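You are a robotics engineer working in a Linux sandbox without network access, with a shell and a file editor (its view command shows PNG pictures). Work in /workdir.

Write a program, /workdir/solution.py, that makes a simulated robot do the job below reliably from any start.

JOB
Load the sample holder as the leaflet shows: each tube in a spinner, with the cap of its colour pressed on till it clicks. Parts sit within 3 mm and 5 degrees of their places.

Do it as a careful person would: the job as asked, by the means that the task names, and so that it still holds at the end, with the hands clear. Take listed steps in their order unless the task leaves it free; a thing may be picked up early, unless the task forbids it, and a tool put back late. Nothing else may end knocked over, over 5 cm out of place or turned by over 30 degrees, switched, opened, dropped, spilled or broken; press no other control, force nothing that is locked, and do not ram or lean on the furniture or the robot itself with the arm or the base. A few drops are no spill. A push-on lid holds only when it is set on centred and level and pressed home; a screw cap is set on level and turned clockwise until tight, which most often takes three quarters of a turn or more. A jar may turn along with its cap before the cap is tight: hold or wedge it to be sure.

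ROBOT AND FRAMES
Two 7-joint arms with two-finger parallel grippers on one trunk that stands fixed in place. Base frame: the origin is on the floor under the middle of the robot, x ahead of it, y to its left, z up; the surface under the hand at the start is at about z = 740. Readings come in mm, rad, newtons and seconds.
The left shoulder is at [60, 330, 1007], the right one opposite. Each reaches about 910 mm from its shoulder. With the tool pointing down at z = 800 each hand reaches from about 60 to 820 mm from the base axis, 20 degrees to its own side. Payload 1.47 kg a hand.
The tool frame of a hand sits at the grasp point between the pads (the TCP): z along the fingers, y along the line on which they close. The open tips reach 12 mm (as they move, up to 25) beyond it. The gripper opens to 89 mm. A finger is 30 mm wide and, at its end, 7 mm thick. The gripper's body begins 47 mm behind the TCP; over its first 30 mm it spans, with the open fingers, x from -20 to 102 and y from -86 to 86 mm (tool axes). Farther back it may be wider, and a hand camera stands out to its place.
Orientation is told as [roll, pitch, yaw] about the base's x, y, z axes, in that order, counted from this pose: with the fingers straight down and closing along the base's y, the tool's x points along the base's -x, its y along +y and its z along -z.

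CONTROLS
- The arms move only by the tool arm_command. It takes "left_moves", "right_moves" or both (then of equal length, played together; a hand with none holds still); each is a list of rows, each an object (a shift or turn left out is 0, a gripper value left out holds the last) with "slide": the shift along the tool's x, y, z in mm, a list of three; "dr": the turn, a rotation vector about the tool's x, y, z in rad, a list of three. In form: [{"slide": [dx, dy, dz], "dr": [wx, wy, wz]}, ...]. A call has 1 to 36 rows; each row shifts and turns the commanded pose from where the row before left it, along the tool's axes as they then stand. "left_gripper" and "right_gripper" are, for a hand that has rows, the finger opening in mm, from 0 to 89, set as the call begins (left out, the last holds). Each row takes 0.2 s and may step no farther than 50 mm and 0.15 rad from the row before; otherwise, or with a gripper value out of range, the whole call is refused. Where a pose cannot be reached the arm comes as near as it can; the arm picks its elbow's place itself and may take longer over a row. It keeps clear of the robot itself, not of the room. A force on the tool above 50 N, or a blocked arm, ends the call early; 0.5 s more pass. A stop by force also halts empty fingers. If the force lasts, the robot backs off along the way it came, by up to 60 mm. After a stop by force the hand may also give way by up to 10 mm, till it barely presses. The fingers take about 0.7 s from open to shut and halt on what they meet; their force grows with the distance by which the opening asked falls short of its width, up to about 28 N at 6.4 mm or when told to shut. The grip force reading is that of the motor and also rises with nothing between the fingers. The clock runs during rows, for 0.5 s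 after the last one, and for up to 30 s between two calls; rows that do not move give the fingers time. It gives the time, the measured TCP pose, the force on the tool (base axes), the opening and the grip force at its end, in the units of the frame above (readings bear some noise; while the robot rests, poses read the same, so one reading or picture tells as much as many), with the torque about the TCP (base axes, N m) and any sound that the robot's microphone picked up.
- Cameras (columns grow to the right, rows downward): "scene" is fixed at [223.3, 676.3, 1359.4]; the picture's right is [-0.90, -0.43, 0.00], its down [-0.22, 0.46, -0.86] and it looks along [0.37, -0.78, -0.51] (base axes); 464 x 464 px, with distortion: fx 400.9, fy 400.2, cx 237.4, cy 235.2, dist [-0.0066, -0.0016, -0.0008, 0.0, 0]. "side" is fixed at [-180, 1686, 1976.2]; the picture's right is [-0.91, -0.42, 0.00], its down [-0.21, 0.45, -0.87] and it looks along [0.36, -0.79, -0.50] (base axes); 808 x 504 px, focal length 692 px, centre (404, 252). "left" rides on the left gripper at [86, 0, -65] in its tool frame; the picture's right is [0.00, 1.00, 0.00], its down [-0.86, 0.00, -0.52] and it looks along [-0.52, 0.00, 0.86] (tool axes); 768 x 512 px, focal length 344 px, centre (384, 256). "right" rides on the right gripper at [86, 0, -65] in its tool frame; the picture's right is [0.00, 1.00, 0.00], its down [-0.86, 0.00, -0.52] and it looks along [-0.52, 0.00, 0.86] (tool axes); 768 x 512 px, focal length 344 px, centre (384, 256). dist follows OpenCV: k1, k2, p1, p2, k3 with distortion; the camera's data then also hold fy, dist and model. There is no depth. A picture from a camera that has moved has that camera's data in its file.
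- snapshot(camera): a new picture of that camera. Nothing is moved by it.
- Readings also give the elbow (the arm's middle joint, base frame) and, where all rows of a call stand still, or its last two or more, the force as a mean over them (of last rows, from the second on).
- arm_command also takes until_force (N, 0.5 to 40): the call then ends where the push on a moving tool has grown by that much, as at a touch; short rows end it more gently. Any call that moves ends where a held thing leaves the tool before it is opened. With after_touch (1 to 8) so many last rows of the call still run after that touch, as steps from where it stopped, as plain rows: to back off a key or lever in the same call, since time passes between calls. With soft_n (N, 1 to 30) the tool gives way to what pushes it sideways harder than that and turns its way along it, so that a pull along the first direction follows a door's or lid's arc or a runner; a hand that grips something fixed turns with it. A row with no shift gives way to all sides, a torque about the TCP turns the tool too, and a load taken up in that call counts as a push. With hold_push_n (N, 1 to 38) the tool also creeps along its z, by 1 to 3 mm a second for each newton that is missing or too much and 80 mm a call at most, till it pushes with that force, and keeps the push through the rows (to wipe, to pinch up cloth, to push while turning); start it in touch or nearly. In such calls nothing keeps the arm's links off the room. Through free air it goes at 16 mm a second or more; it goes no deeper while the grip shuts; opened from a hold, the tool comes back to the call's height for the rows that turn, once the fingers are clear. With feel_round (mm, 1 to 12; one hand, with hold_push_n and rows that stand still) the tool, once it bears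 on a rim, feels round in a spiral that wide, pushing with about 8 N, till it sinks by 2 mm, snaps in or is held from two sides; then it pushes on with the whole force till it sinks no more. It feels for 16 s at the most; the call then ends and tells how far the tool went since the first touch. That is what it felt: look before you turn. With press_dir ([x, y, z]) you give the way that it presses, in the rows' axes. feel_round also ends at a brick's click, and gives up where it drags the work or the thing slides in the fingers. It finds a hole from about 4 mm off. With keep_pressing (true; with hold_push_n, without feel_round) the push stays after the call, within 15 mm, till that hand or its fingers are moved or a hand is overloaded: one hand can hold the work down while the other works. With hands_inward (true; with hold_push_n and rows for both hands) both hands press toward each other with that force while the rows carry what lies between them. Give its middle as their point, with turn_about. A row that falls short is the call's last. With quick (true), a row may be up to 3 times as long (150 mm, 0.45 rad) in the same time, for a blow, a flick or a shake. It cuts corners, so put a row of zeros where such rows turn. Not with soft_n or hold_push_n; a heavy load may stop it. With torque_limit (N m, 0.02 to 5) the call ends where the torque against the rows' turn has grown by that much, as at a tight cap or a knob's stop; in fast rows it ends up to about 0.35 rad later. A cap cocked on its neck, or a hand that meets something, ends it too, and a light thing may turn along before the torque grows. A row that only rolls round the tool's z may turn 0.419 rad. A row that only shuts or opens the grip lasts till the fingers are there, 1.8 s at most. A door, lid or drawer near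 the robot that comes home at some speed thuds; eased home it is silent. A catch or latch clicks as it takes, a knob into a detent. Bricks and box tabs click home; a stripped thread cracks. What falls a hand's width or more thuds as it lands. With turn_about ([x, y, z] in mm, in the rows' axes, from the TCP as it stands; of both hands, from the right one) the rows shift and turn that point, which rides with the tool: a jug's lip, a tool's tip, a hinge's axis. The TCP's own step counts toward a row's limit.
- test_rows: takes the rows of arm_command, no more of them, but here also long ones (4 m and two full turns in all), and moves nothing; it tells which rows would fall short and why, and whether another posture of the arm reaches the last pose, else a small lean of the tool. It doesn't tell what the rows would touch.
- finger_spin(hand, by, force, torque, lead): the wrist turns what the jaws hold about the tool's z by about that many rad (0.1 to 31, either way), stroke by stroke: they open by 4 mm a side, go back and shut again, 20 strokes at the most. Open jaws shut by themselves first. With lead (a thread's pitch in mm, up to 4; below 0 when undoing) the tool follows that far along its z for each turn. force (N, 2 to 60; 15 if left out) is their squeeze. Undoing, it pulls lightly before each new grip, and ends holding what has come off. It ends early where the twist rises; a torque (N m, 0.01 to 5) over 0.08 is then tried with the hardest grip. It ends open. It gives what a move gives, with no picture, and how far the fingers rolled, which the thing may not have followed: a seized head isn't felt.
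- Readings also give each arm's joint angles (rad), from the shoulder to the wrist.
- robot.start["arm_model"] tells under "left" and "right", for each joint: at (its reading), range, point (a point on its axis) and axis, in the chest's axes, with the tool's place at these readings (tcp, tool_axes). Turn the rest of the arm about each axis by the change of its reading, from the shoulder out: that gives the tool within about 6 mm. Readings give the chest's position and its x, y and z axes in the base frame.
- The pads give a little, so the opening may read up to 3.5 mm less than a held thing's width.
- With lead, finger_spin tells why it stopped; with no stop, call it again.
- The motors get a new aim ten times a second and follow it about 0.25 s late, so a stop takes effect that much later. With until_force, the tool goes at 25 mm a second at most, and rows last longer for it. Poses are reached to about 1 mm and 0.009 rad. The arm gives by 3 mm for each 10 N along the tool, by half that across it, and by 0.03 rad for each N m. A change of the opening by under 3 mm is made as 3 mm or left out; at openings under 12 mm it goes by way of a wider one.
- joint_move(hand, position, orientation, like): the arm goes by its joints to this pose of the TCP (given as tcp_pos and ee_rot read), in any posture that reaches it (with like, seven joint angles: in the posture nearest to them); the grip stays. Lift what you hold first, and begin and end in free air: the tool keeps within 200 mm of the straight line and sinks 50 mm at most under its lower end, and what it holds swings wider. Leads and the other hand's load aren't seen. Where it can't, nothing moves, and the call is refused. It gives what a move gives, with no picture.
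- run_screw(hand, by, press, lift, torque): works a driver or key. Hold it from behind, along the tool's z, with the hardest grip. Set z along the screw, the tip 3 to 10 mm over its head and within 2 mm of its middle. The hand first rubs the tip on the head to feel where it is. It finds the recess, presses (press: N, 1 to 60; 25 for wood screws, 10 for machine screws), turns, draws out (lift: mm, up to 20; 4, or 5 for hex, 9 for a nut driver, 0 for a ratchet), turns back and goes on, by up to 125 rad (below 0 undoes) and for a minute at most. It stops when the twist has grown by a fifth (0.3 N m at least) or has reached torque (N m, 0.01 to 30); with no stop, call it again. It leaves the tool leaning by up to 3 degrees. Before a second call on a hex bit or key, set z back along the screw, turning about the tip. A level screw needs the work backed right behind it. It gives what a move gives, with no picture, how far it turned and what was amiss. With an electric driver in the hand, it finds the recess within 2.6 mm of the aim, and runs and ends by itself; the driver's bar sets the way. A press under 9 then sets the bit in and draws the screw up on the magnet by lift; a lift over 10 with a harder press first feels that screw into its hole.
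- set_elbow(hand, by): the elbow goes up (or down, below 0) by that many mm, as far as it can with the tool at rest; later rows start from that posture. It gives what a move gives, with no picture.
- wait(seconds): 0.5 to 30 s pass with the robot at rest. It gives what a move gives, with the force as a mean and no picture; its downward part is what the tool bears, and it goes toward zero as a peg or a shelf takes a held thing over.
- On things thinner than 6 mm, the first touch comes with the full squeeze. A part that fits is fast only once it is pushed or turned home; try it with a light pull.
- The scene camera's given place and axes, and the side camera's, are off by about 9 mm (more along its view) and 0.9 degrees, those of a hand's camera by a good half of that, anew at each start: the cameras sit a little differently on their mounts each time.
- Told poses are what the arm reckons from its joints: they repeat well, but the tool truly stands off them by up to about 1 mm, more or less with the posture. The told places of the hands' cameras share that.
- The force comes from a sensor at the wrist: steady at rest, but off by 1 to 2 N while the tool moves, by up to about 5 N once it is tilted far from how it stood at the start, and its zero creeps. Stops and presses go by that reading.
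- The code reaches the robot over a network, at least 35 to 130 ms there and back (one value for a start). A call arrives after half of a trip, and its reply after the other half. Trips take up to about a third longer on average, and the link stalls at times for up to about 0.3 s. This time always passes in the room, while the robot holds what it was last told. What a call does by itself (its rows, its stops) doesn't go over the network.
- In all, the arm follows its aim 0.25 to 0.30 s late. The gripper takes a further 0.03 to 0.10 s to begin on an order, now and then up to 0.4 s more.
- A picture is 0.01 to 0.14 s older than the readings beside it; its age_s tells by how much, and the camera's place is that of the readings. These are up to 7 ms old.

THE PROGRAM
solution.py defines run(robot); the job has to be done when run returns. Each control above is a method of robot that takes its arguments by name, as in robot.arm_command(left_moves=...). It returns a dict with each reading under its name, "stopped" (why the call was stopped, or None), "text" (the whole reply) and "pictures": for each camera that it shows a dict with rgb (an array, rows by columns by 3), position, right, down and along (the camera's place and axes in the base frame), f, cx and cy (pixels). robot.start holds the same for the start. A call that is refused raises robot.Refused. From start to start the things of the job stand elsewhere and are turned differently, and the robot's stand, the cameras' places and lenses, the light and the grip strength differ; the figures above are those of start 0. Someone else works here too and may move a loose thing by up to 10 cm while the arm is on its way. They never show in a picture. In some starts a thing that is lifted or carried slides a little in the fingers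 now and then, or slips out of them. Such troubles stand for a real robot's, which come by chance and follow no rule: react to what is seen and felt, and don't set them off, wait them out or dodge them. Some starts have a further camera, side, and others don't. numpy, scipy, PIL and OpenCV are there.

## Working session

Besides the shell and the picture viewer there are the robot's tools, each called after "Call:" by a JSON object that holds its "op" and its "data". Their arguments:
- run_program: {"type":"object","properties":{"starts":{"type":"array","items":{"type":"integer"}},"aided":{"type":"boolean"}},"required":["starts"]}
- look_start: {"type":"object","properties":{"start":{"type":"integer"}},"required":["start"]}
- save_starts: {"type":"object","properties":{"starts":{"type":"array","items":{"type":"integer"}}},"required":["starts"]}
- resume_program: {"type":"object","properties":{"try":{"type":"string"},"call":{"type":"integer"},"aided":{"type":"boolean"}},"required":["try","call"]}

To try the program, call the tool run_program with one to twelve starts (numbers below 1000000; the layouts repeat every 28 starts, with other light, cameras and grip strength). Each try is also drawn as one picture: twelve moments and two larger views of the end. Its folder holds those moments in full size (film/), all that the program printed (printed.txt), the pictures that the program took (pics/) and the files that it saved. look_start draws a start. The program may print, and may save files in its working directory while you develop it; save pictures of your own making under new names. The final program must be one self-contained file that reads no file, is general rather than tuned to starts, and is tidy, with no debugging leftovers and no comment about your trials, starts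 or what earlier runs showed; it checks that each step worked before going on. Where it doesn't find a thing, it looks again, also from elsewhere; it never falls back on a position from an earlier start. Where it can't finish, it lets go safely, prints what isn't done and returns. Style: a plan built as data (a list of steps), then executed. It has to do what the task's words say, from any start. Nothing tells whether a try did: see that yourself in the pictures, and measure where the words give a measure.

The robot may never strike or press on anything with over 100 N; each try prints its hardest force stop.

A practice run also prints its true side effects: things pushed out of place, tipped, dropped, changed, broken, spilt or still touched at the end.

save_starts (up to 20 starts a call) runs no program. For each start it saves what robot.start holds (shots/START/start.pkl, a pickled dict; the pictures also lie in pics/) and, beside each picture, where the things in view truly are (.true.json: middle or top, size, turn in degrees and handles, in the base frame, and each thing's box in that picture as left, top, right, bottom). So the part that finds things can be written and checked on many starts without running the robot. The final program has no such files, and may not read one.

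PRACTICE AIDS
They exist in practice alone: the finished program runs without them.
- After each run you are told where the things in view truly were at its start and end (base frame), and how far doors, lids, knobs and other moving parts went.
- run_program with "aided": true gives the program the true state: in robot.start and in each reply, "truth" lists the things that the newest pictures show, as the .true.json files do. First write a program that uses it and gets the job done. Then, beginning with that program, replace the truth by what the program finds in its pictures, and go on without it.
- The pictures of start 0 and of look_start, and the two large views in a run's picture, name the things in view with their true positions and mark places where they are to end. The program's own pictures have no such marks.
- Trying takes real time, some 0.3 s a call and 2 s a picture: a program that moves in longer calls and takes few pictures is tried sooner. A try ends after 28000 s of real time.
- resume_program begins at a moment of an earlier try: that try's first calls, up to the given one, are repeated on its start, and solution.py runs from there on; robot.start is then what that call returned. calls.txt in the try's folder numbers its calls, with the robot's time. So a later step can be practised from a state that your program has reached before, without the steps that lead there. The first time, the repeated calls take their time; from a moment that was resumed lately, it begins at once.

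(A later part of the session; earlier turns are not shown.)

```bash
cd /workdir && cat src/40_plan.py src/50_arms.py
```

```text
BATCH = 100     # poses that are tested against the solids at a time


def side_of(hand):
    return 1 if hand == "left" else -1


def carried_spheres(held):
    """Spheres that fill a part."""
    return np.array([(*held.at(height), radius) for radius, low, high in BODIES[held.kind]
                     for height in np.linspace(low + 0.8 * radius, high - 0.8 * radius, int((high - low) / radius) + 1)])


def hand_spheres(gap, held=None):
    """Fingers, palm with some room to spare, and the held part, in the tool frame."""
    return np.vstack([finger_spheres(gap), PALM_SPHERES + [0, 0, 0, 5]] + ([carried_spheres(held)] if held else []))


def placed(spheres, pos, rot):
    """Centres [pose, sphere] and radii of tool-frame spheres at the poses."""
    return pos[:, None] + spheres[:, :3] @ np.swapaxes(rot, 1, 2), spheres[:, 3]


def arm_spheres(kinematics, postures):
    """Centres [posture, sphere] and radii that fill the arm from the shoulder to the wrist."""
    _, tool, points, axes = kinematics.forward(postures)
    outward = np.sign(kinematics.shoulder[1])
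    elbow, wrist = points[:, 3], points[:, 5]
    bulge = elbow + 85 * outward * axes[:, 3]
    centres = [(points[:, 1] + elbow) / 2, elbow, bulge, 0.7 * bulge + 0.3 * wrist, 0.35 * bulge + 0.65 * wrist,
               wrist + 35 * axes[:, 5], wrist - 35 * axes[:, 5], points[:, 6] - 60 * tool[:, :, 2],
               points[:, 6] - 110 * tool[:, :, 2]]
    return np.stack(centres, 1), np.array([65, 62, 58, 60, 60, 62, 62, 58, 58.0])


def clearances(centres, radii, solids, far=25.0):
    """Room [pose, solid] between the spheres and each solid, counted up to far."""
    room = np.full((len(centres), len(solids)), far)
    middles = np.array([solid.centre for solid in solids])[:, None]
    sizes = np.array([np.abs(solid.axes) @ solid.half for solid in solids])[:, None] + radii[:, None] + far
    for first in range(0, len(centres), BATCH):
        batch = centres[first:first + BATCH]
        close = ((batch.min(0) < middles + sizes) & (batch.max(0) > middles - sizes)).all(2)
        for column in np.flatnonzero(close.any(1)):
            distances = solids[column].distance(batch[:, close[column]]) - radii[close[column]]
            room[first:first + BATCH, column] = distances.min(1, initial=far)
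    return room


def crowding(room):
    """The cost of coming that close to things; infinite for a collision."""
    cost = (np.maximum(0, 9 - room) / 6) ** 2 + 3 * np.maximum(0, 1.5 - room)
    return np.where(room.min(-1) > -1, cost.sum(-1), np.inf)


def aligned(part, pos, rot):
    """The part as seen from the tool frame."""
    return replace(part, foot=(part.foot - pos) @ rot, axis=part.axis @ rot)


@dataclass
class Stop:
    """A tool pose at which the fingers shut or open, and the hovering pose from which it is reached."""

    pos: np.ndarray
    rot: np.ndarray
    lift: np.ndarray
    posture: np.ndarray


@dataclass
class Carry:
    """One hand's way of taking a part and leaving it as result."""

    cost: float
    hand: str
    width: float
    pick: Stop
    place: Stop
    result: Part


class Planner:
    """Chooses grips and paths that keep hand, arm and held part clear of what the scene holds."""

    PLAY = 8.0                  # by which the fingers open wider than the part
    YAWS = np.arange(-180, 180, 15)
    PITCHES = (-45, -35, -25, -15, 0, 15, 25, 35, 45, 55)
    OFFSETS = (0, -5, 5, -9, 9)     # of the part from the middle of the pads
    RISES = (0, 4, 7, 8.5)      # a shallow grip with the pads' corners gets a part out of a nook
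    LOADING_PITCHES = (-46, 1)  # at which the hand's camera sees past the held part
    CAP_TURN = 70               # a cap that is turned this far tips over by itself
    PAD_HEIGHT = {"spinner": 31.0, "tube": 155.0, "cap": 2.0}
    GRIP_POINT = {"spinner": 41.0, "tube": 164.0, "cap": 7.5}
    HOVER = 60.0

    def __init__(self, start):
        self.kinematics = {hand: Kinematics(start, hand) for hand in HANDS}
        self.tried = []         # the picks so far; a part that is still there is better taken another way
        self.parked = {}
        for hand, kinematics in self.kinematics.items():
            pos, rot = np.array([300, 330 * side_of(hand), TABLE_HEIGHT + 320]), tool_axes(30 * side_of(hand), 0)
            self.parked[hand] = Stop(pos, rot, np.zeros(3), kinematics.tucked(pos, rot))

    def surroundings(self, scene, hand):
        """Table, right wall, trunk, the neighbouring station and the other arm where it waits."""
        room = Fixture(scene.table * UP, np.eye(3))
        other = HANDS[1 - HANDS.index(hand)]
        waiting = self.parked[other]
        centres, radii = arm_spheres(self.kinematics[other], waiting.posture)
        return [room.box([150, -2000, -500], [2000, 2000, 0]), room.box([-900, scene.wall - 500, -900], [2000, scene.wall, 2000]),
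                room.box([-300, -170, -900], [130, 170, 2000]), room.box([450, 400, 0], [2000, 2000, 130]),
                room.box([800, 400, 0], [2000, 2000, 300]), Solid(waiting.pos + 100 * UP, np.eye(3), np.full(3, 130.0), True),
                *(Solid(centre, np.eye(3), np.full(3, radius + 20), True) for centre, radius in zip(centres[0], radii))]

    def grips(self, part, rises):
        """Tool poses around the part with their cost, for each width at which it can be gripped."""
        if abs(part.axis[2]) > 0.9:
            low = part.foot[2] + self.PAD_HEIGHT[part.kind] if part.axis[2] > 0 else part.at(part.length)[2] + 2
            ways = [(2 * part.radius, self.YAWS, part.at(self.GRIP_POINT[part.kind]), low, 0.0)]
        else:
            heading = np.degrees(np.arctan2(part.axis[1], part.axis[0]))
            point = part.at(self.GRIP_POINT[part.kind])
            low = point[2] - min(part.radius - 1.5, 8)
            ways = [(2 * part.radius, heading + np.array([0, 180]), point, low, 0.0)]
            if part.kind != "tube":
                ways.append((part.length, heading + np.array([90, 270]), part.middle, low, 2.0))
        for width, yaws, point, low, cost in ways:
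            yaw, pitch, offset, rise = np.array(list(itertools.product(yaws, self.PITCHES, self.OFFSETS, rises))).T
            rot, tip = tool_axes(yaw, pitch), finger_tip(width)
            pos = point - (rot @ np.stack([offset, 0 * offset, 0 * offset + tip - 15], -1)[..., None])[..., 0]
            pos[:, 2] = low + rise - tip * rot[:, 2, 2] + 15 * np.abs(rot[:, 2, 0])
            bite = self.bite(part, pos, rot, tip)
            keep = bite >= 4
            cost = (cost + np.abs(offset) / 9 + rise / 8 + np.abs(pitch + 12) / 50
                    + np.maximum(0, min(18, 0.7 * part.length) - bite) / 4)
            yield width, pos[keep], rot[keep], cost[keep]

    @staticmethod
    def bite(part, pos, rot, tip):
        """Over what length the pads bear on the part's thickest section."""
        line = (part.at(np.arange(BODIES[part.kind][-1][1] + 0.5, part.length)) - pos[:, None]) @ rot
        return ((np.abs(line[..., 0]) < 15) & (line[..., 2] < tip) & (line[..., 2] > tip - 40)).sum(1)

    def hand_cost(self, pos, rot, lift, gap, solids):
        """The cost of moving the open hand in a straight line between each pose and its hovering pose."""
        spheres = hand_spheres(gap)
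        room = clearances(*placed(spheres, pos, rot), solids)
        for share in (1, 0.2, 0.45, 0.7):
            free = room.min(1) > -1
            room[free] = np.minimum(room[free], clearances(*placed(spheres, (pos + share * lift)[free], rot[free]), solids))
        return crowding(room)

    def arm_cost(self, hand, pos, rot, lift, solids):
        """The cost of the best posture for each hovering pose from which the arm gets down to the pose."""
        kinematics = self.kinematics[hand]
        upper, usable = kinematics.solve(pos + lift, rot)
        poses = np.nonzero(usable)[0]
        lower, reached = kinematics.follow(upper[usable], pos[poses], rot[poses])
        room = np.minimum(*(clearances(*arm_spheres(kinematics, postures), solids) for postures in (upper[usable], lower)))
        cost = np.full(usable.shape, np.inf)
        cost[usable] = np.where(reached & kinematics.usable(lower) & (room.min(1) > 0),
                                np.maximum(kinematics.strain(upper[usable]), kinematics.strain(lower)) + 0.3 * crowding(room), np.inf)
        return cost.min(1), upper[np.arange(len(pos)), cost.argmin(1)]

    def stops(self, hand, width, pos, rot, lift, cost, scene, solids):
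        """The reachable ones of these poses with their whole cost, the cheapest first."""
        around, keep = self.surroundings(scene, hand), np.isfinite(cost)
        keep[keep] = np.isfinite(self.hand_cost(pos[keep], rot[keep], lift[keep], width + self.PLAY, around))
        if not keep.any():
            return []
        pos, rot, lift = pos[keep], rot[keep], lift[keep]
        strain, postures = self.arm_cost(hand, pos, rot, lift, solids + around)
        cost = cost[keep] + strain
        return [(cost[i], Stop(pos[i], rot[i], lift[i], postures[i])) for i in np.argsort(cost) if np.isfinite(cost[i])]

    def picks(self, part, scene, solids, rises=(0,)):
        """For each hand and width, the ways to take the part and lift it out from between its neighbours."""
        spheres = carried_spheres(part)
        resting = clearances(spheres[None, :, :3], spheres[:, 3], solids)
        for width, pos, rot, cost in self.grips(part, rises):
            lift = np.tile(self.HOVER * UP, (len(pos), 1))
            if resting.min() > -4 and part.kind != "tube":
                lift = np.vstack([lift, self.HOVER * unit(0.3 * UP - rot[:, :, 2])])
                pos, rot, cost = np.vstack([pos, pos]), np.vstack([rot, rot]), np.concatenate([cost, cost + 0.2])
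            for share in (0.1, 0.3, 0.6, 1):
                room = clearances(spheres[:, :3] + share * lift[:, None], spheres[:, 3], solids)
                cost = cost + np.maximum(0, np.minimum(resting, 3) - room).sum(1) / 2
            for pick in self.tried:
                apart = np.linalg.norm(pos - pick.pos, axis=1) / 30 + np.linalg.norm(turn_between(pick.rot, rot), axis=1)
                cost = cost + 4 * np.maximum(0, 1 - apart)
            cost = cost + self.hand_cost(pos, rot, lift, width + self.PLAY, solids)
            pitch = np.round(pitch_of(rot))
            rank = np.zeros(len(cost))
            for value in np.unique(pitch):
                rank[pitch == value] = cost[pitch == value].argsort().argsort()
            cost[rank > 70] = np.inf
            for hand in HANDS:
                yield hand, width, self.stops(hand, width, pos, rot, lift, cost, scene, solids)

    def places(self, hand, width, part, pick, result, lift, scene, solids):
        """The ways to leave the part, gripped as in pick, as result turned to any heading, with their cost."""
        spins = level_frame(np.radians(self.YAWS)[:, None])
        tipping = turn(np.arctan2(np.cross(part.axis, result.axis) @ pick.rot[:, 1], part.axis @ result.axis) * pick.rot[:, 1])
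        rot = spins @ tipping @ pick.rot
        pos = result.middle + spins @ tipping @ (pick.pos - part.middle)
        lift = np.tile(lift * UP, (len(pos), 1))
        cost = self.hand_cost(pos, rot, lift, width + self.PLAY, solids)
        if abs(result.axis[2]) < 0.7:
            cost += 2 * np.abs((spins @ result.axis)[:, 0] - 0.3)      # lying crosswise, it is easy to turn
        stops = self.stops(hand, width, pos, rot, lift, cost, scene, solids)
        return sorted(((cost + 0.2 * np.linalg.norm(stop.posture - pick.posture), stop) for cost, stop in stops),
                      key=lambda entry: entry[0])

    def is_passable(self, part, carry, scene, solids):
        """Whether there is a path to the part, and on with it to its place."""
        hand, pick = carry.hand, carry.pick
        solids = solids + self.surroundings(scene, hand)
        legs = ((self.parked[hand], pick, hand_spheres(carry.width + self.PLAY)),
                (pick, carry.place, hand_spheres(carry.width, aligned(part, pick.pos, pick.rot))))
        return all(self.route(hand, start.posture, goal.posture, spheres, solids) for start, goal, spheres in legs)

    def best_carry(self, part, scene, solids, outcomes, rises=(0,)):
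        """The cheapest carry; outcomes(hand, pick) lists what a pick can lead to, as (cost, result, lift)."""
        options = [(cost + extra, hand, width, pick, result, lift)
                   for hand, width, picks in self.picks(part, scene, solids, rises)
                   for cost, pick in picks for extra, result, lift in outcomes(hand, pick)]
        best, tried = None, Counter()
        for cost, hand, width, pick, result, lift in sorted(options, key=lambda option: option[0]):
            if best and cost >= best.cost:
                break
            sort = (hand, width, round(pitch_of(pick.rot)), round(result.tilt / 10), *np.round(result.middle[:2]))
            tried[sort] += 1
            if tried[sort] > 2:
                continue
            for more, place in self.places(hand, width, part, pick, result, lift, scene, solids)[:2]:
                left = aligned(part, pick.pos, pick.rot).moved(place.pos, place.rot)
                carry = Carry(cost + more, hand, width, pick, place, left)
                if (not best or carry.cost < best.cost) and self.is_passable(part, carry, scene, solids):
                    best = carry
        return best

    def loading(self, part, home, scene, solids):
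        """How to bring the part straight to its home, or None."""
        def outcomes(hand, pick):
            across = abs(part.axis @ pick.rot[:, 1]) < 0.3
            pitch = np.degrees(np.arctan2(part.axis @ pick.rot[:, 0], -part.axis @ pick.rot[:, 2]))
            lift = max(MOUTH_HEIGHT[part.kind] - HOME_HEIGHT[part.kind] + LOOK_HEIGHT, 45)
            return [(0.0, home, lift)] if across and self.LOADING_PITCHES[0] < pitch < self.LOADING_PITCHES[1] else []

        return self.best_carry(part, scene, solids, outcomes) if part.tilt < 20 or part.kind == "tube" else None

    def regrip(self, part, scene, solids):
        """How to grip a part that stays in its slot, or None."""
        return min((Carry(cost, hand, width, pick, pick, part) for hand, width, picks in self.picks(part, scene, solids)
                    for cost, pick in picks if pick.lift[2] > self.HOVER - 1), key=lambda carry: carry.cost, default=None)

    def free_spot(self, hand, scene):
        """Where there is most room on the table in front of this hand."""
        grid = table_grid(scene.table, 15, (400, -300), (560, 300)).reshape(-1, 3)
        room = clearances(grid[:, None] + 10 * UP, np.zeros(1), scene.solids(), far=90).min(1)
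        return grid[np.argmax(room - 0.2 * np.linalg.norm(grid[:, :2] - [440, 70 * side_of(hand)], axis=1))]

    def staging(self, part, scene):
        """How to set the part down on the free table, nearer to upright if that can be done, or None."""
        spots = {hand: self.free_spot(hand, scene) for hand in HANDS}

        def outcomes(hand, pick):
            across = pick.rot[:, 1]
            swing = np.radians(self.CAP_TURN if part.kind == "cap" else 90)
            options = []
            for angle in (0, -swing, swing):
                tipping = turn(angle * across)
                axis, rot = tipping @ part.axis, tipping @ pick.rot
                if angle and (axis[2] < part.axis[2] + 0.4 or abs(pitch_of(rot)) > 62):
                    continue
                result = replace(part, foot=spots[hand] - part.length / 2 * axis, axis=axis)
                foot = min(solid.centre[2] - solid.half[2] * abs(axis[2]) - solid.half[0] * np.hypot(*axis[:2])
                           for solid in result.solids())
                pad = (result.middle + tipping @ (pick.pos - part.middle) + 25 * rot[:, 2])[2] - 15 * abs(rot[2, 0])
                fall = max(0, foot - pad + 1.5)
                if fall < 9:
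                    idle = 6 * (part.tilt > 20 and not angle)
                    options.append((idle + fall / 3, result.moved((scene.table - foot + fall) * UP), self.HOVER))
            return options

        return self.best_carry(part, scene, scene.solids(without=[part]), outcomes, self.RISES)

    def route(self, hand, start, goal, spheres, solids):
        """Postures from start to goal between which the joints can move evenly without touching anything, or None."""
        kinematics = self.kinematics[hand]

        def room_at(postures):
            pos, rot, _, _ = kinematics.forward(postures)
            return pos, np.minimum(clearances(*placed(spheres, pos, rot), solids).min(1),
                                   clearances(*arm_spheres(kinematics, postures), solids).min(1) + 25)

        def are_clear(postures):
            pos, room = room_at(postures)
            needed = (end_room - 3 + 0.15 * np.linalg.norm(pos[:, None] - end_pos, axis=2)).min(1)
            return room > np.minimum(needed, 22)

        def is_free(a, b):
            count = int(np.abs((b - a) * [1, 1, 1, 1, 0.5, 0.5, 0.25]).max() / 0.02) + 3
            return are_clear(np.linspace(a, b, count)).all()

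        end_pos, end_room = room_at(np.array([start, goal]))
        if is_free(start, goal):
            return [start, goal]
        detours = np.vstack([self.detours(hand, start), self.detours(hand, goal)])
        nodes = np.vstack([start, goal, detours[are_clear(detours)]])
        excess = np.maximum(0, kinematics.forward(nodes)[0][:, 2] - end_pos[:, 2].max())
        queue, done = [(0.0, 0.0, [0])], set()
        while queue:
            _, cost, path = heapq.heappop(queue)
            if path[-1] in done or (len(path) > 1 and not is_free(nodes[path[-2]], nodes[path[-1]])):
                continue
            if path[-1] == 1:
                return list(nodes[path])
            done.add(path[-1])
            for index in set(range(len(nodes))) - done:
                so_far = cost + np.linalg.norm(nodes[index] - nodes[path[-1]]) + 0.15 + excess[index] / 300
                heapq.heappush(queue, (so_far + np.linalg.norm(goal - nodes[index]), so_far, path + [index]))
        return None

    def detours(self, hand, posture):
        """Postures in which the tool is raised and drawn back, or leans outward to get higher at full reach."""
        kinematics = self.kinematics[hand]
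        (pos,), (rot,), _, _ = kinematics.forward(posture)
        back = unit(np.append(np.array([330, 200 * side_of(hand)]) - pos[:2], 0))
        ways = [(up, pull, 0) for up in (0, 30, 70, 120, 190) for pull in (0, 20, 70, 170)][1:]
        ways += [(up, 0, lean) for up in (70, 120, 190) for lean in (0.15, 0.35)]
        up, pull, lean = np.array(ways).T[..., None]
        postures, reached = kinematics.follow(np.tile(posture, (len(ways), 1)), pos + up * UP + pull * back,
                                              turn(lean * np.cross(UP, back)) @ rot, keep_twist=True, rounds=14)
        return postures[reached & kinematics.usable(postures, spare=0.03)]
class Arm:
    """One arm with its gripper and its camera."""

    STRIDE = np.array([0.9, 0.9, 0.9, 0.9, 0.9, 0.9, 2.0])      # the most that one joint move turns each joint

    def __init__(self, robot, hand, planner):
        self.robot, self.hand, self.planner = robot, hand, planner
        self.mount, self.gains = np.zeros(6), np.ones(3)
        self.held = None            # the part between the fingers, in the tool frame
        self.origin = None          # the carry that would put it back
        self.way_out = None         # where the hand goes first when it has to leave
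        self.snaps = 0
        self.note(robot.start)

    def note(self, reply):
        self.pos = np.array(reply[f"{self.hand}_tcp_pos"], float)
        self.rot = Rotation.from_euler("xyz", reply[f"{self.hand}_ee_rot"]).as_matrix() @ TOOL_DOWN
        self.posture = np.array(reply[f"{self.hand}_joint angles"], float)
        self.gap = reply[f"{self.hand}_finger_gap"]
        self.force = np.array(reply[f"{self.hand}_ft_force"], float)
        self.snaps += any(sound in str(reply.get("heard")) for sound in ("snap", "click"))

    @property
    def carried(self):
        """The held part in the base frame."""
        return self.held.moved(self.pos, self.rot)

    def call(self, control, **arguments):
        """Returns why the call was stopped, if it was."""
        try:
            reply = control(**arguments)
        except self.robot.Refused as refusal:
            raise Refusal(f"a move of the {self.hand} arm was refused: {refusal}") from refusal
        self.note(reply)
        if self.held and self.gap < 2 * BODIES[self.held.kind][0][0] - 4:
            lost, self.held = self.held, None
            raise Setback(f"the {lost} slipped out of the fingers")
        return reply["stopped"]

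    def play(self, rows, **options):
        return self.call(self.robot.arm_command, **{f"{self.hand}_moves": rows}, **options)

    def rows(self, shift, step, rotvec=np.zeros(3)):
        """Rows for a straight, even shift and turn, both given in base axes."""
        count = int(np.clip(np.ceil(max(np.linalg.norm(shift) / step, np.linalg.norm(rotvec) / 0.1)), 1, 36))
        axes = [turn(rotvec * k / count) @ self.rot for k in range(count)]
        return [{"slide": (shift @ rot / count).tolist(), "dr": (rotvec @ rot / count).tolist()} for rot in axes]

    def move(self, shift, rotvec=np.zeros(3)):
        """A straight move through free air."""
        if stopped := self.play(self.rows(shift, 20, rotvec)):
            raise Setback(stopped)

    def feel(self, shift, force, step=4.0):
        """A straight move that ends at a touch. Returns whether there was one."""
        return bool(self.play(self.rows(shift, step), until_force=force))

    def search_hole(self, force):
        """Presses down and circles until what is held sinks into its hole."""
        self.play(15 * [{}], hold_push_n=force, feel_round=3, press_dir=(-UP @ self.rot).tolist())

    def set_gap(self, gap):
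        self.play(5 * [{}], **{f"{self.hand}_gripper": float(gap)})

    def swing(self, pos, rot, posture):
        angles = Rotation.from_matrix(rot @ TOOL_DOWN).as_euler("xyz")
        if stopped := self.call(self.robot.joint_move, hand=self.hand, position=np.asarray(pos, float).tolist(),
                                orientation=angles.tolist(), like=posture.tolist()):
            raise Setback(stopped)

    def trace(self, posture):
        """Takes the tool by rows along the path on which the joints would move evenly to the posture."""
        pos, rot, _, _ = self.planner.kinematics[self.hand].forward(np.linspace(self.posture, posture, 30))
        rows = [{"slide": (shift @ axes).tolist(), "dr": (rotvec @ axes).tolist()}
                for shift, rotvec, axes in zip(np.diff(pos, axis=0), turn_between(rot[:-1], rot[1:]), rot)]
        if stopped := self.play(rows):
            raise Setback(stopped)

    def travel(self, stop, scene):
        """Goes round what the scene holds to the pose that hovers over the stop."""
        if np.abs(stop.posture - self.posture).max() < 0.03:
            return
        solids = scene.solids() + self.planner.surroundings(scene, self.hand)
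        corners = self.planner.route(self.hand, self.posture, stop.posture, hand_spheres(self.gap, self.held), solids)
        if not corners:
            raise Setback(f"there is no clear path for the {self.hand} arm")
        postures = np.vstack([np.linspace(a, b, int(np.abs((b - a) / self.STRIDE).max()) + 2)[1:]
                              for a, b in itertools.pairwise(corners)])
        positions, rots, _, _ = self.planner.kinematics[self.hand].forward(postures)
        positions[-1], rots[-1] = stop.pos + stop.lift, stop.rot
        for pos, rot, posture in zip(positions, rots, postures):
            try:
                self.swing(pos, rot, posture)
            except Refusal:
                self.trace(posture)
                self.move(pos - self.pos, turn_between(self.rot, rot))

    def steer(self, foot):
        """Brings the held part's foot to this point, making up for the play in the joints."""
        self.move(foot - self.carried.foot)
        for _ in range(3):
            error = foot - self.carried.foot
            if np.hypot(*error[:2]) < 0.35:
                break
            self.move(0.7 * error * [1, 1, 0])

    def let_go(self, gap):
        self.held = None
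        self.set_gap(gap)
        self.back_out()

    def back_out(self):
        if self.way_out is not None:
            target, self.way_out = self.way_out, None
            self.move(target - self.pos)

    def look(self):
        shot = self.robot.snapshot(camera=self.hand)["pictures"][self.hand]
        picture = Picture(shot, self.hand, self.pos, self.rot, self.gap)
        picture.correct(self.mount, self.gains)
        return picture
```

```bash
cd /workdir && cat src/60_job.py; cat dev/log.py dev/drop.py
```

```text
# Poses of the left hand from which the table is surveyed: x, y, height over the table, yaw, pitch.
VIEWS = ((430, 200, 300, 10, 0), (510, 70, 270, 0, -5), (570, 30, 290, 90, 0), (500, 200, 300, 180, 30),
         (640, 250, 300, 180, 32), (660, 50, 300, 180, 38), (580, 170, 290, 270, 0), (450, 220, 310, 150, 10))
FULL_GAP = 88.8
EASY, AWKWARD = 2.5, 7.0        # costs of a carry
TOUCH = 4.0                     # newtons
PRESSES = (16, 24, 32)


class Job:
    """The actions of which the plan is made, and what they share."""

    def __init__(self, robot):
        self.planner = Planner(robot.start)
        self.arms = {hand: Arm(robot, hand, self.planner) for hand in HANDS}
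        self.scene = None
        self.nearest_wall = robot.start["right_elbow"][1] - 120
        self.scene_holds = False    # nothing unexpected has happened since the last survey
        self.untouched = False      # no part has been handled since the last survey
        self.cleared = set()
        self.pressed = set()
        self.surveys = 0

    # Looking

    def tour(self, arm):
        """Pictures of the table from all sides; each tour stands a little elsewhere."""
        side, kinematics, pictures = side_of(arm.hand), self.planner.kinematics[arm.hand], []
        offset = (0, -25, 15)[self.surveys % 3] * np.array([1, -1, 0])
        arm.set_gap(FULL_GAP)
        for x, y, height, yaw, pitch in VIEWS:
            pos, rot = np.array([x, side * y, TABLE_HEIGHT + height]) + offset, tool_axes(side * yaw, pitch)
            arm.swing(pos, rot, kinematics.tucked(pos, rot))
            pictures.append(arm.look())
        parked = self.planner.parked[arm.hand]
        arm.swing(parked.pos, parked.rot, parked.posture)
        return pictures

    def survey(self):
        self.park(but=None if self.scene else "right")
        pictures = self.tour(self.arms["right"]) + self.tour(self.arms["left"])
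        self.surveys += 1
        if self.scene is None:
            mounts, holder = calibrate(pictures, TABLE_HEIGHT)
            for hand, arm in self.arms.items():
                own = [picture for picture in pictures if picture.hand == hand]
                arm.mount, arm.gains = mounts[hand], colour_gains(own)
                for picture in own:
                    picture.correct(arm.mount, arm.gains)
            if abs(holder.origin[2] - TABLE_HEIGHT) < 2:
                holder.origin[2] = TABLE_HEIGHT
            table = holder.origin[2]
            self.scene = Scene(table, holder, wall=find_wall(pictures, table) or self.nearest_wall)
        scene = self.scene
        scene.board = find_plate(pictures, scene.table, BOARD_HALF) or scene.board
        scene.rack = find_plate(pictures, scene.table, RACK_HALF) or scene.rack
        if not scene.order:
            scene.leaflet = find_leaflet(pictures, scene.table)
            scene.order = scene.leaflet and read_leaflet(pictures, scene.leaflet)
            if not scene.order:
                raise Setback("the leaflet could not be read")
        read_parts(scene, pictures)
        self.scene_holds = self.untouched = True

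    def park(self, but=None):
        for hand, arm in self.arms.items():
            parked = self.planner.parked[hand]
            if hand != but and self.scene:
                arm.travel(parked, self.scene)
            elif hand != but:
                arm.swing(parked.pos, parked.rot, parked.posture)

    # Taking and leaving a part

    def take(self, part, carry):
        """Checks from above that the part is still there, and grips it."""
        arm, scene, pick = self.arms[carry.hand], self.scene, carry.pick
        self.park(but=carry.hand)
        arm.set_gap(carry.width + Planner.PLAY)
        arm.travel(pick, scene)
        picture = arm.look()
        seen, match = settle(part, [picture], scene.solids(without=[part]))
        shift = (seen.middle - part.middle) * [1, 1, 0]
        if match < 0.2 or np.linalg.norm(shift) > 5:
            raise Setback(f"the {part} is no longer where it was")
        for other in scene.loose:
            if np.linalg.norm(other.middle - part.middle) < 170 and has_gone(other, picture, scene.solids(without=[other])):
                raise Setback(f"the {other} is no longer where it was")
        self.untouched = False
        goal = pick.pos + shift
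        arm.move(goal + pick.lift - arm.pos)
        arm.way_out, arm.origin = goal + pick.lift, carry
        self.planner.tried.append(pick)
        if arm.feel(goal - arm.pos, TOUCH):
            if np.linalg.norm(goal - arm.pos) > 4:
                raise Setback(f"the fingers met something on the way to the {part}")
            arm.move(1.5 * UP)
        arm.set_gap(0)
        if abs(arm.gap - carry.width + 0.5) > 2.5:
            raise Setback(f"the fingers shut to {arm.gap:.0f} mm, not on the {part}")
        scene.loose.remove(part)
        seen, _ = gripped_part(seen, arm.look(), scene.solids())
        arm.held, arm.origin = aligned(seen, arm.pos, arm.rot), replace(carry, place=pick, result=seen)
        return arm

    def regard(self, arm):
        """A picture of the held part, which may have slid on the way."""
        picture = arm.look()
        part, match = held_part(arm.carried, picture)
        arm.held = aligned(part, arm.pos, arm.rot)
        return picture

    def set_down(self, arm, carry):
        """Leaves the held part as the carry's result."""
        arm.travel(carry.place, self.scene)
        arm.way_out, goal = arm.pos, carry.result
        if goal.kind == "tube" and goal.tilt < 20:
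            self.regard(arm)
            self.present(arm, goal.at(SOCKET_DEPTH))
            if not self.enter(arm, goal.at(SOCKET_DEPTH)):
                raise Setback(f"the {goal} did not go back into its socket")
        way = goal.middle - arm.carried.middle
        if not arm.feel(way - 15 * unit(way), TOUCH):
            arm.feel(15 * unit(way), TOUCH, step=1.5)
        result = arm.carried
        if np.linalg.norm(result.middle - goal.middle) > 18:
            raise Setback(f"something is in the way of setting the {goal} down")
        arm.let_go(carry.width + Planner.PLAY)
        return result

    def stage(self, part, carry):
        """Moves a part to the free table and sees how it came to rest."""
        arm = self.take(part, carry)
        arm.back_out()
        result = self.set_down(arm, carry)
        picture, screens = arm.look(), self.scene.solids()
        if result.tilt < 30:
            upright = Part(part.kind, part.colour, np.append(result.foot[:2], self.scene.table), UP)
            seen, match = settle(upright, [picture], screens, reach=8)
            if match > 0.5 and (part.kind != "cap" or right_way_up(seen, [picture], screens) is seen):
                self.scene.loose.append(seen)
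                return
        self.scene_holds = False

    # Putting a part into its slot

    def aim(self, arm, slot):
        """The middle of the opening that takes the held part in this slot, as the hand's camera sees it."""
        scene, kind = self.scene, arm.held.kind
        picture = self.regard(arm)
        if kind == "spinner":
            return ring_middle(picture, scene.holder, slot, scene.solids() + arm.carried.solids())
        below = KINDS[KINDS.index(kind) - 1]
        screens = scene.solids(without=[scene.loaded[below, slot]]) + arm.carried.solids()
        base, _ = fit_part(scene.home(below, slot), [picture], [1.5, 1.5, 0.1, 0.4, 0.4, 0.4], screens, reach=3)
        return base.at(base.length)

    @staticmethod
    def present(arm, mouth):
        """Brings the held part upright to just over the opening."""
        rotvec = np.cross(arm.carried.axis, UP)
        if np.linalg.norm(rotvec) > 0.008:
            arm.move(mouth + 12 * UP - arm.carried.moved(0, turn(rotvec), arm.pos).foot, rotvec)
        arm.steer(mouth + 4 * UP)

    @staticmethod
    def enter(arm, mouth):
        """Lowers the held part into the opening; where it meets the rim, it tries again a little aside."""
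        ahead, across = unit(np.cross(arm.rot[:, 1], UP)), arm.rot[:, 1]
        for along, aside in ((0, 0), (-2, 0), (2, 0), (0, 1.8), (0, -1.8), (-4, 0), (4, 0)):
            if along or aside:
                arm.move(5 * UP)
                arm.steer(mouth + 4 * UP + along * ahead + aside * across)
            touched = arm.feel((mouth[2] - 9 - arm.carried.foot[2]) * UP, TOUCH, step=1.5)
            if touched and arm.held.kind == "spinner":
                arm.search_hole(8)
            if arm.carried.foot[2] < mouth[2] - 5:
                return True
        return False

    def sink(self, arm, home):
        """Lowers a spinner or tube that has entered until it rests."""
        touched = arm.carried.foot[2] > home.foot[2] + 6 and arm.feel((home.foot[2] + 5 - arm.carried.foot[2]) * UP, TOUCH + 1)
        if not touched:
            arm.feel((home.foot[2] - 5 - arm.carried.foot[2]) * UP, TOUCH, step=1.5)
        if arm.carried.foot[2] > home.foot[2] + 3:
            arm.search_hole(8)

    def click(self, arm):
        """Presses down, harder each time, until a cap snaps. Returns whether it did."""
        snaps = arm.snaps
        for force in PRESSES:
            arm.feel(-(1.5 * force + 8) * UP, force, step=1.5)
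            if arm.snaps > snaps:
                return True
        return False

    def seat(self, arm, slot, snaps):
        """Takes the held part the rest of its way, centres it over the slot, lets go and looks at it."""
        scene, part = self.scene, arm.held
        home = scene.home(part.kind, slot)
        if part.kind != "cap":
            self.sink(arm, home)
        elif arm.snaps > snaps or slot in self.pressed or self.click(arm):
            self.pressed.add(slot)
        if part.kind != "spinner":
            arm.steer(arm.carried.foot + (home.at(home.length) - arm.carried.at(home.length)) * [1, 1, 0] + 0.5 * UP)
        arm.way_out = arm.pos + Planner.HOVER * UP
        arm.let_go(2 * part.radius + Planner.PLAY)
        arm.set_gap(50)
        seated = seated_part(scene, part.kind, slot, [arm.look()])
        if not seated or np.linalg.norm(seated.middle - home.middle) > 4.5:
            raise Setback(f"the {part} is not seen at its place in slot {slot + 1}")
        scene.loaded[part.kind, slot] = home

    def insert(self, part, slot, carry):
        arm = self.take(part, carry)
        arm.back_out()
        arm.travel(carry.place, self.scene)
        arm.way_out, snaps = arm.pos, arm.snaps
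        mouth = self.aim(arm, slot)
        self.present(arm, mouth)
        if not self.enter(arm, mouth):
            raise Setback(f"the {part} did not go into slot {slot + 1}")
        self.seat(arm, slot, snaps)

    def reseat(self, slot):
        """Grips the topmost part in the slot once more, to press it home and set it straight."""
        scene = self.scene
        stack = [scene.loaded[kind, slot] for kind in KINDS if (kind, slot) in scene.loaded]
        part = stack[-1]
        carry = self.planner.regrip(part, scene, scene.solids(without=stack))
        if not carry:
            raise Setback(f"the {part} in slot {slot + 1} cannot be reached")
        scene.loose.append(scene.loaded.pop((part.kind, slot)))
        arm = self.take(part, carry)
        try:
            self.seat(arm, slot, arm.snaps)
        finally:
            arm.held = None

    def is_home(self, kind, slot):
        part = self.scene and self.scene.loaded.get((kind, slot))
        return bool(part and np.linalg.norm(part.middle - self.scene.home(kind, slot).middle) < 2.4 and part.tilt < 4
                    and (kind != "cap" or slot in self.pressed))

    # The steps

    def load(self, kind):
        """Loads the part of this kind that is easiest to get at; where there is none, makes one so."""
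        scene, options = self.scene, []
        for slot in SLOTS:
            if (kind, slot) in scene.loaded and not self.is_home(kind, slot):
                return self.reseat(slot)
        for part in sorted((part for part in scene.loose if part.kind == kind), key=lambda part: part.foot[0]):
            slot = scene.slot_for(part)
            if carry := self.planner.loading(part, scene.home(kind, slot), scene, scene.solids(without=[part])):
                options.append((carry.cost, part, slot, carry))
                if carry.cost < EASY:
                    break
        if options:
            return self.insert(*min(options, key=lambda option: option[0])[1:])
        if not self.make_room([part for part in scene.loose if part.kind == kind], np.inf):
            raise Setback(f"no {kind} that the hands can reach is in view")

    def make_room(self, parts, limit):
        """Moves one of these parts to the free table, or first one that stands in its way. Returns whether it did."""
        def stagings(parts):
            carries = [(part, self.planner.staging(part, self.scene)) for part in parts]
            return sorted((entry for entry in carries if entry[1] and entry[1].cost < limit), key=lambda entry: entry[1].cost)

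        choices = stagings(parts)
        if not choices or choices[0][1].cost > AWKWARD:
            neighbours = [other for other in self.scene.loose if other.kind != "tube" and other not in parts
                          and any(np.hypot(*(other.middle - part.middle)[:2]) < 70 for part in parts)]
            choices = [entry for entry in stagings(neighbours) if entry[1].cost < AWKWARD] or choices
        if choices:
            self.stage(*choices[0])
        return bool(choices)

    def is_hemmed_in(self, part):
        """Whether the part will be hard to load once the holder is as full as it will then be."""
        scene, slot = self.scene, self.scene.slot_for(part)
        homes = [scene.home(kind, other) for kind in KINDS[:KINDS.index(part.kind) + 1] for other in SLOTS
                 if (kind, other) != (part.kind, slot)]
        solids = scene.fixtures() + [solid for home in homes for solid in home.solids()]
        carry = self.planner.loading(part, scene.home(part.kind, slot), scene, solids)
        return not carry or carry.cost > AWKWARD

    def bring_out(self, kind):
        """Before parts of this kind fill the holder, moves one part that they would make hard to reach."""
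        later = ("spinner", "cap") if kind == "spinner" else ("cap",)
        hemmed = [part for part in self.scene.loose if part.kind in later and self.is_hemmed_in(part)]
        if not self.make_room(hemmed, 2 * AWKWARD if kind == "spinner" else np.inf):
            self.cleared.add(kind)

    def is_parked(self):
        return all(np.linalg.norm(arm.pos - self.planner.parked[hand].pos) < 30 for hand, arm in self.arms.items())

    def hands_are_free(self):
        return all(not arm.held and arm.way_out is None for arm in self.arms.values())

    def free_hands(self):
        """Backs out from between the things and puts back what is held, or else down where it is."""
        for arm in self.arms.values():
            if not arm.held and arm.way_out is not None:
                arm.set_gap(arm.origin.width + Planner.PLAY)
            arm.back_out()
            if arm.held and arm.origin.result:
                origin, arm.origin = arm.origin, replace(arm.origin, result=None)
                self.set_down(arm, origin)
            elif arm.held:
                arm.way_out = arm.pos
                while arm.pos[2] > self.scene.table and not arm.feel(-100 * UP, TOUCH):
                    pass
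                arm.let_go(arm.origin.width + Planner.PLAY)


@dataclass(frozen=True)
class Step:
    """The action is repeated, up to tries times, for as long as the goal is not met."""

    title: str
    action: Callable
    goal: Callable
    tries: int


def build_plan(job):
    def has_loaded(kind, count):
        return sum(job.is_home(kind, slot) for slot in SLOTS) >= count

    plan = [Step("free the hands", job.free_hands, job.hands_are_free, 30),
            Step("find the holder, the leaflet and the parts", job.survey, lambda: job.scene_holds, 25)]
    for kind in KINDS:
        if kind != "cap":
            plan.append(Step(f"bring out what the {kind}s would hem in", partial(job.bring_out, kind),
                             partial(job.cleared.__contains__, kind), 12))
        plan += [Step(f"load {kind} {count} of {len(SLOTS)}", partial(job.load, kind), partial(has_loaded, kind, count), 8)
                 for count in range(1, len(SLOTS) + 1)]
    return plan + [Step("check the loaded holder", job.survey, lambda: job.untouched, 4)]


def execute(plan, job):
    """Works at the first step whose goal is not met, until there is none or it has used up its tries."""
    tries = Counter()
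    while (step := next((step for step in plan if not step.goal()), None)) and tries[step] < step.tries:
        tries[step] += 1
        try:
            step.action()
        except Setback as setback:
            print(f"{step.title}: {setback}")
            job.scene_holds = False


def run(robot):
    job = Job(robot)
    plan = build_plan(job)
    execute(plan, job)
    execute([plan[0], Step("draw the hands back", job.park, job.is_parked, 3)], job)
    undone = [step.title for step in plan if not step.goal()]
    print("not done: " + "; ".join(undone) if undone else "done: the holder is loaded")


# ---- development only ----
import pickle, time, sys, traceback
np.set_printoptions(precision=2, suppress=True, linewidth=200)
_LOG = []
class _Rec:
    def __init__(s, r): s.r = r; s.start = r.start; s.Refused = r.Refused; s.n = 0
    def __getattr__(s, name):
        def f(**a):
            s.n += 1
            try: r = getattr(s.r, name)(**a)
            except s.r.Refused as e:
                _LOG.append((name, a, str(e))); _p('   REFUSED', name, a); raise
            q = dict(r)
            q['pictures'] = {k: dict(v, rgb=cv2.imencode('.png', v['rgb'])[1]) for k, v in r.get('pictures', {}).items()}
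            _LOG.append((name, a, q))
            if name == 'snapshot': _TR[:] = r.get('truth') or []
            _N[0] = s.n
            if r.get('heard') or (r.get('stopped') and 'force on the tool changed' not in r['stopped']): _p('   !', name, r.get('heard'), r.get('stopped'))
            return r
        return f
_TR = []; _N = [0]; _OUT = []
def _p(*a): _OUT.append(f'{_N[0]:4d} ' + ' '.join(str(x) for x in a))
def _true(part):
    nm = {'spinner': 'spinner', 'tube': part.colour + ' sample tube', 'cap': part.colour + ' cap'}[part.kind]
    T = [t for t in _TR if t['name'] == nm]
    if not T: return ''
    t = min(T, key=lambda t: np.linalg.norm(part.middle - t['centre']))
    return f"err {(part.middle - t['centre']).round(1)} tt {t['tilt']}"
_yaw = lambda R: np.degrees(np.arctan2(-R[0, 1], R[1, 1]))
def _show(c): return f'{c.hand[0]} {c.cost:.1f} w{c.width:.0f} y{_yaw(c.pick.rot):.0f} p{pitch_of(c.pick.rot):.0f} -> y{_yaw(c.place.rot):.0f} p{pitch_of(c.place.rot):.0f}'
def _wrap(owner, name, before=None, after=None):
    f = getattr(owner, name) if owner else globals()[name]
    def g(*a, **k):
        if before: before(*a, **k)
        r = f(*a, **k)
        if after: after(r, *a, **k)
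        return r
    if owner: setattr(owner, name, g)
    else: globals()[name] = g
_wrap(Job, 'take', lambda j, p, c: _p('TAKE', p, p.middle.round(), f't{p.tilt:.0f}', _show(c)))
_wrap(Job, 'stage', lambda j, p, c: _p('STAGE to', c.result.middle.round(), f't{c.result.tilt:.0f}'))
_wrap(Job, 'survey', None, lambda r, j: _p('SURVEY loaded', ' '.join(f'{k[0][0]}{k[1]}:{np.linalg.norm(p.middle - j.scene.home(*k).middle):.1f}' for k, p in j.scene.loaded.items()), 'loose', [f'{p.colour[0]}{p.kind[0]}{p.middle[0]:.0f},{p.middle[1]:.0f}' + (f't{p.tilt:.0f}' if p.tilt > 5 else '') for p in j.scene.loose]))
_wrap(Job, 'aim', None, lambda r, j, a, s: _p('  aim', s, r - j.scene.holder.at([0, ROW[s], MOUTH_HEIGHT[a.held.kind]])))
_wrap(None, 'gripped_part', None, lambda r, p, pic, sp: _p('  grip', r[0].middle - p.middle, f't{r[0].tilt:.1f} m{r[1]:.2f}', _true(r[0])))
_wrap(None, 'held_part', None, lambda r, p, pic: _p('  held', r[0].middle - p.middle, f'dt{np.degrees(np.linalg.norm(r[0].axis - p.axis)):.1f} t{r[0].tilt:.1f} m{r[1]:.2f}', _true(r[0])))
_wrap(None, 'settle', None, lambda r, p, pics, *a, **k: len(pics) == 1 and _p('  settle', r[0].middle - p.middle, f'm{r[1]:.2f}', _true(r[0])))
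_wrap(None, 'seated_part', None, lambda r, sc, k, s, pics: len(pics) == 1 and _p('  seated', r and f'{r.middle - sc.home(k, s).middle} t{r.tilt:.1f} {_true(r)}'))
def _st(a): return (f'foot z {a.carried.foot[2] - 740 - HOME_HEIGHT[a.held.kind]:.1f}' if a.held else f'pos {a.pos}') + f' F {a.force} gap {a.gap}'
_wrap(Arm, 'feel', None, lambda r, a, s, f, step=4: _p(f'  feel {np.linalg.norm(s):.0f} {f}N', r, _st(a)))
_wrap(Arm, 'search_hole', None, lambda r, a, f: _p('  search', _st(a)))
_print = print
def print(*a): _p('PRINT', *a); _print(_N[0], *a)
_run = run
def run(robot):
    t = time.process_time()
    try: _run(_Rec(robot))
    except Exception: _p(traceback.format_exc()); _print(traceback.format_exc()[-600:])
    finally:
        _print('calls', _N[0], 'cpu', round(time.process_time() - t))
        if type(robot).__name__ != 'Replay':
            open('log.txt', 'w').write('\n'.join(_OUT) + '\n')
            pickle.dump((robot.start, _LOG), open('rec.pkl', 'wb'))

# ---- development only: lets a tube and a cap go during their carry ----
_swing = Arm.swing; _D = {}
def _dropping(arm, pos, rot, posture):
    if not _D:
        rng = np.random.default_rng(int(np.asarray(arm.robot.start['pictures']['left']['rgb']).sum()))
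        _D.update(rng=rng, tube=rng.integers(1, 5), cap=rng.integers(1, 6), spinner=rng.integers(1, 8), last=None)
    if arm.held and _D['last'] is not arm.origin:
        _D['last'] = arm.origin; _D[arm.held.kind] -= 1
        if _D[arm.held.kind] == 0:
            q = arm.posture + _D['rng'].uniform(0.1, 0.95) * (posture - arm.posture)
            p, r, _, _ = arm.planner.kinematics[arm.hand].forward(q)
            _swing(arm, p[0], r[0], q); _p('PRINT DROP', arm.held, arm.carried.foot.round())
            arm.set_gap(arm.gap + 8); arm.set_gap(0)
    _swing(arm, pos, rot, posture)
Arm.swing = _dropping
```

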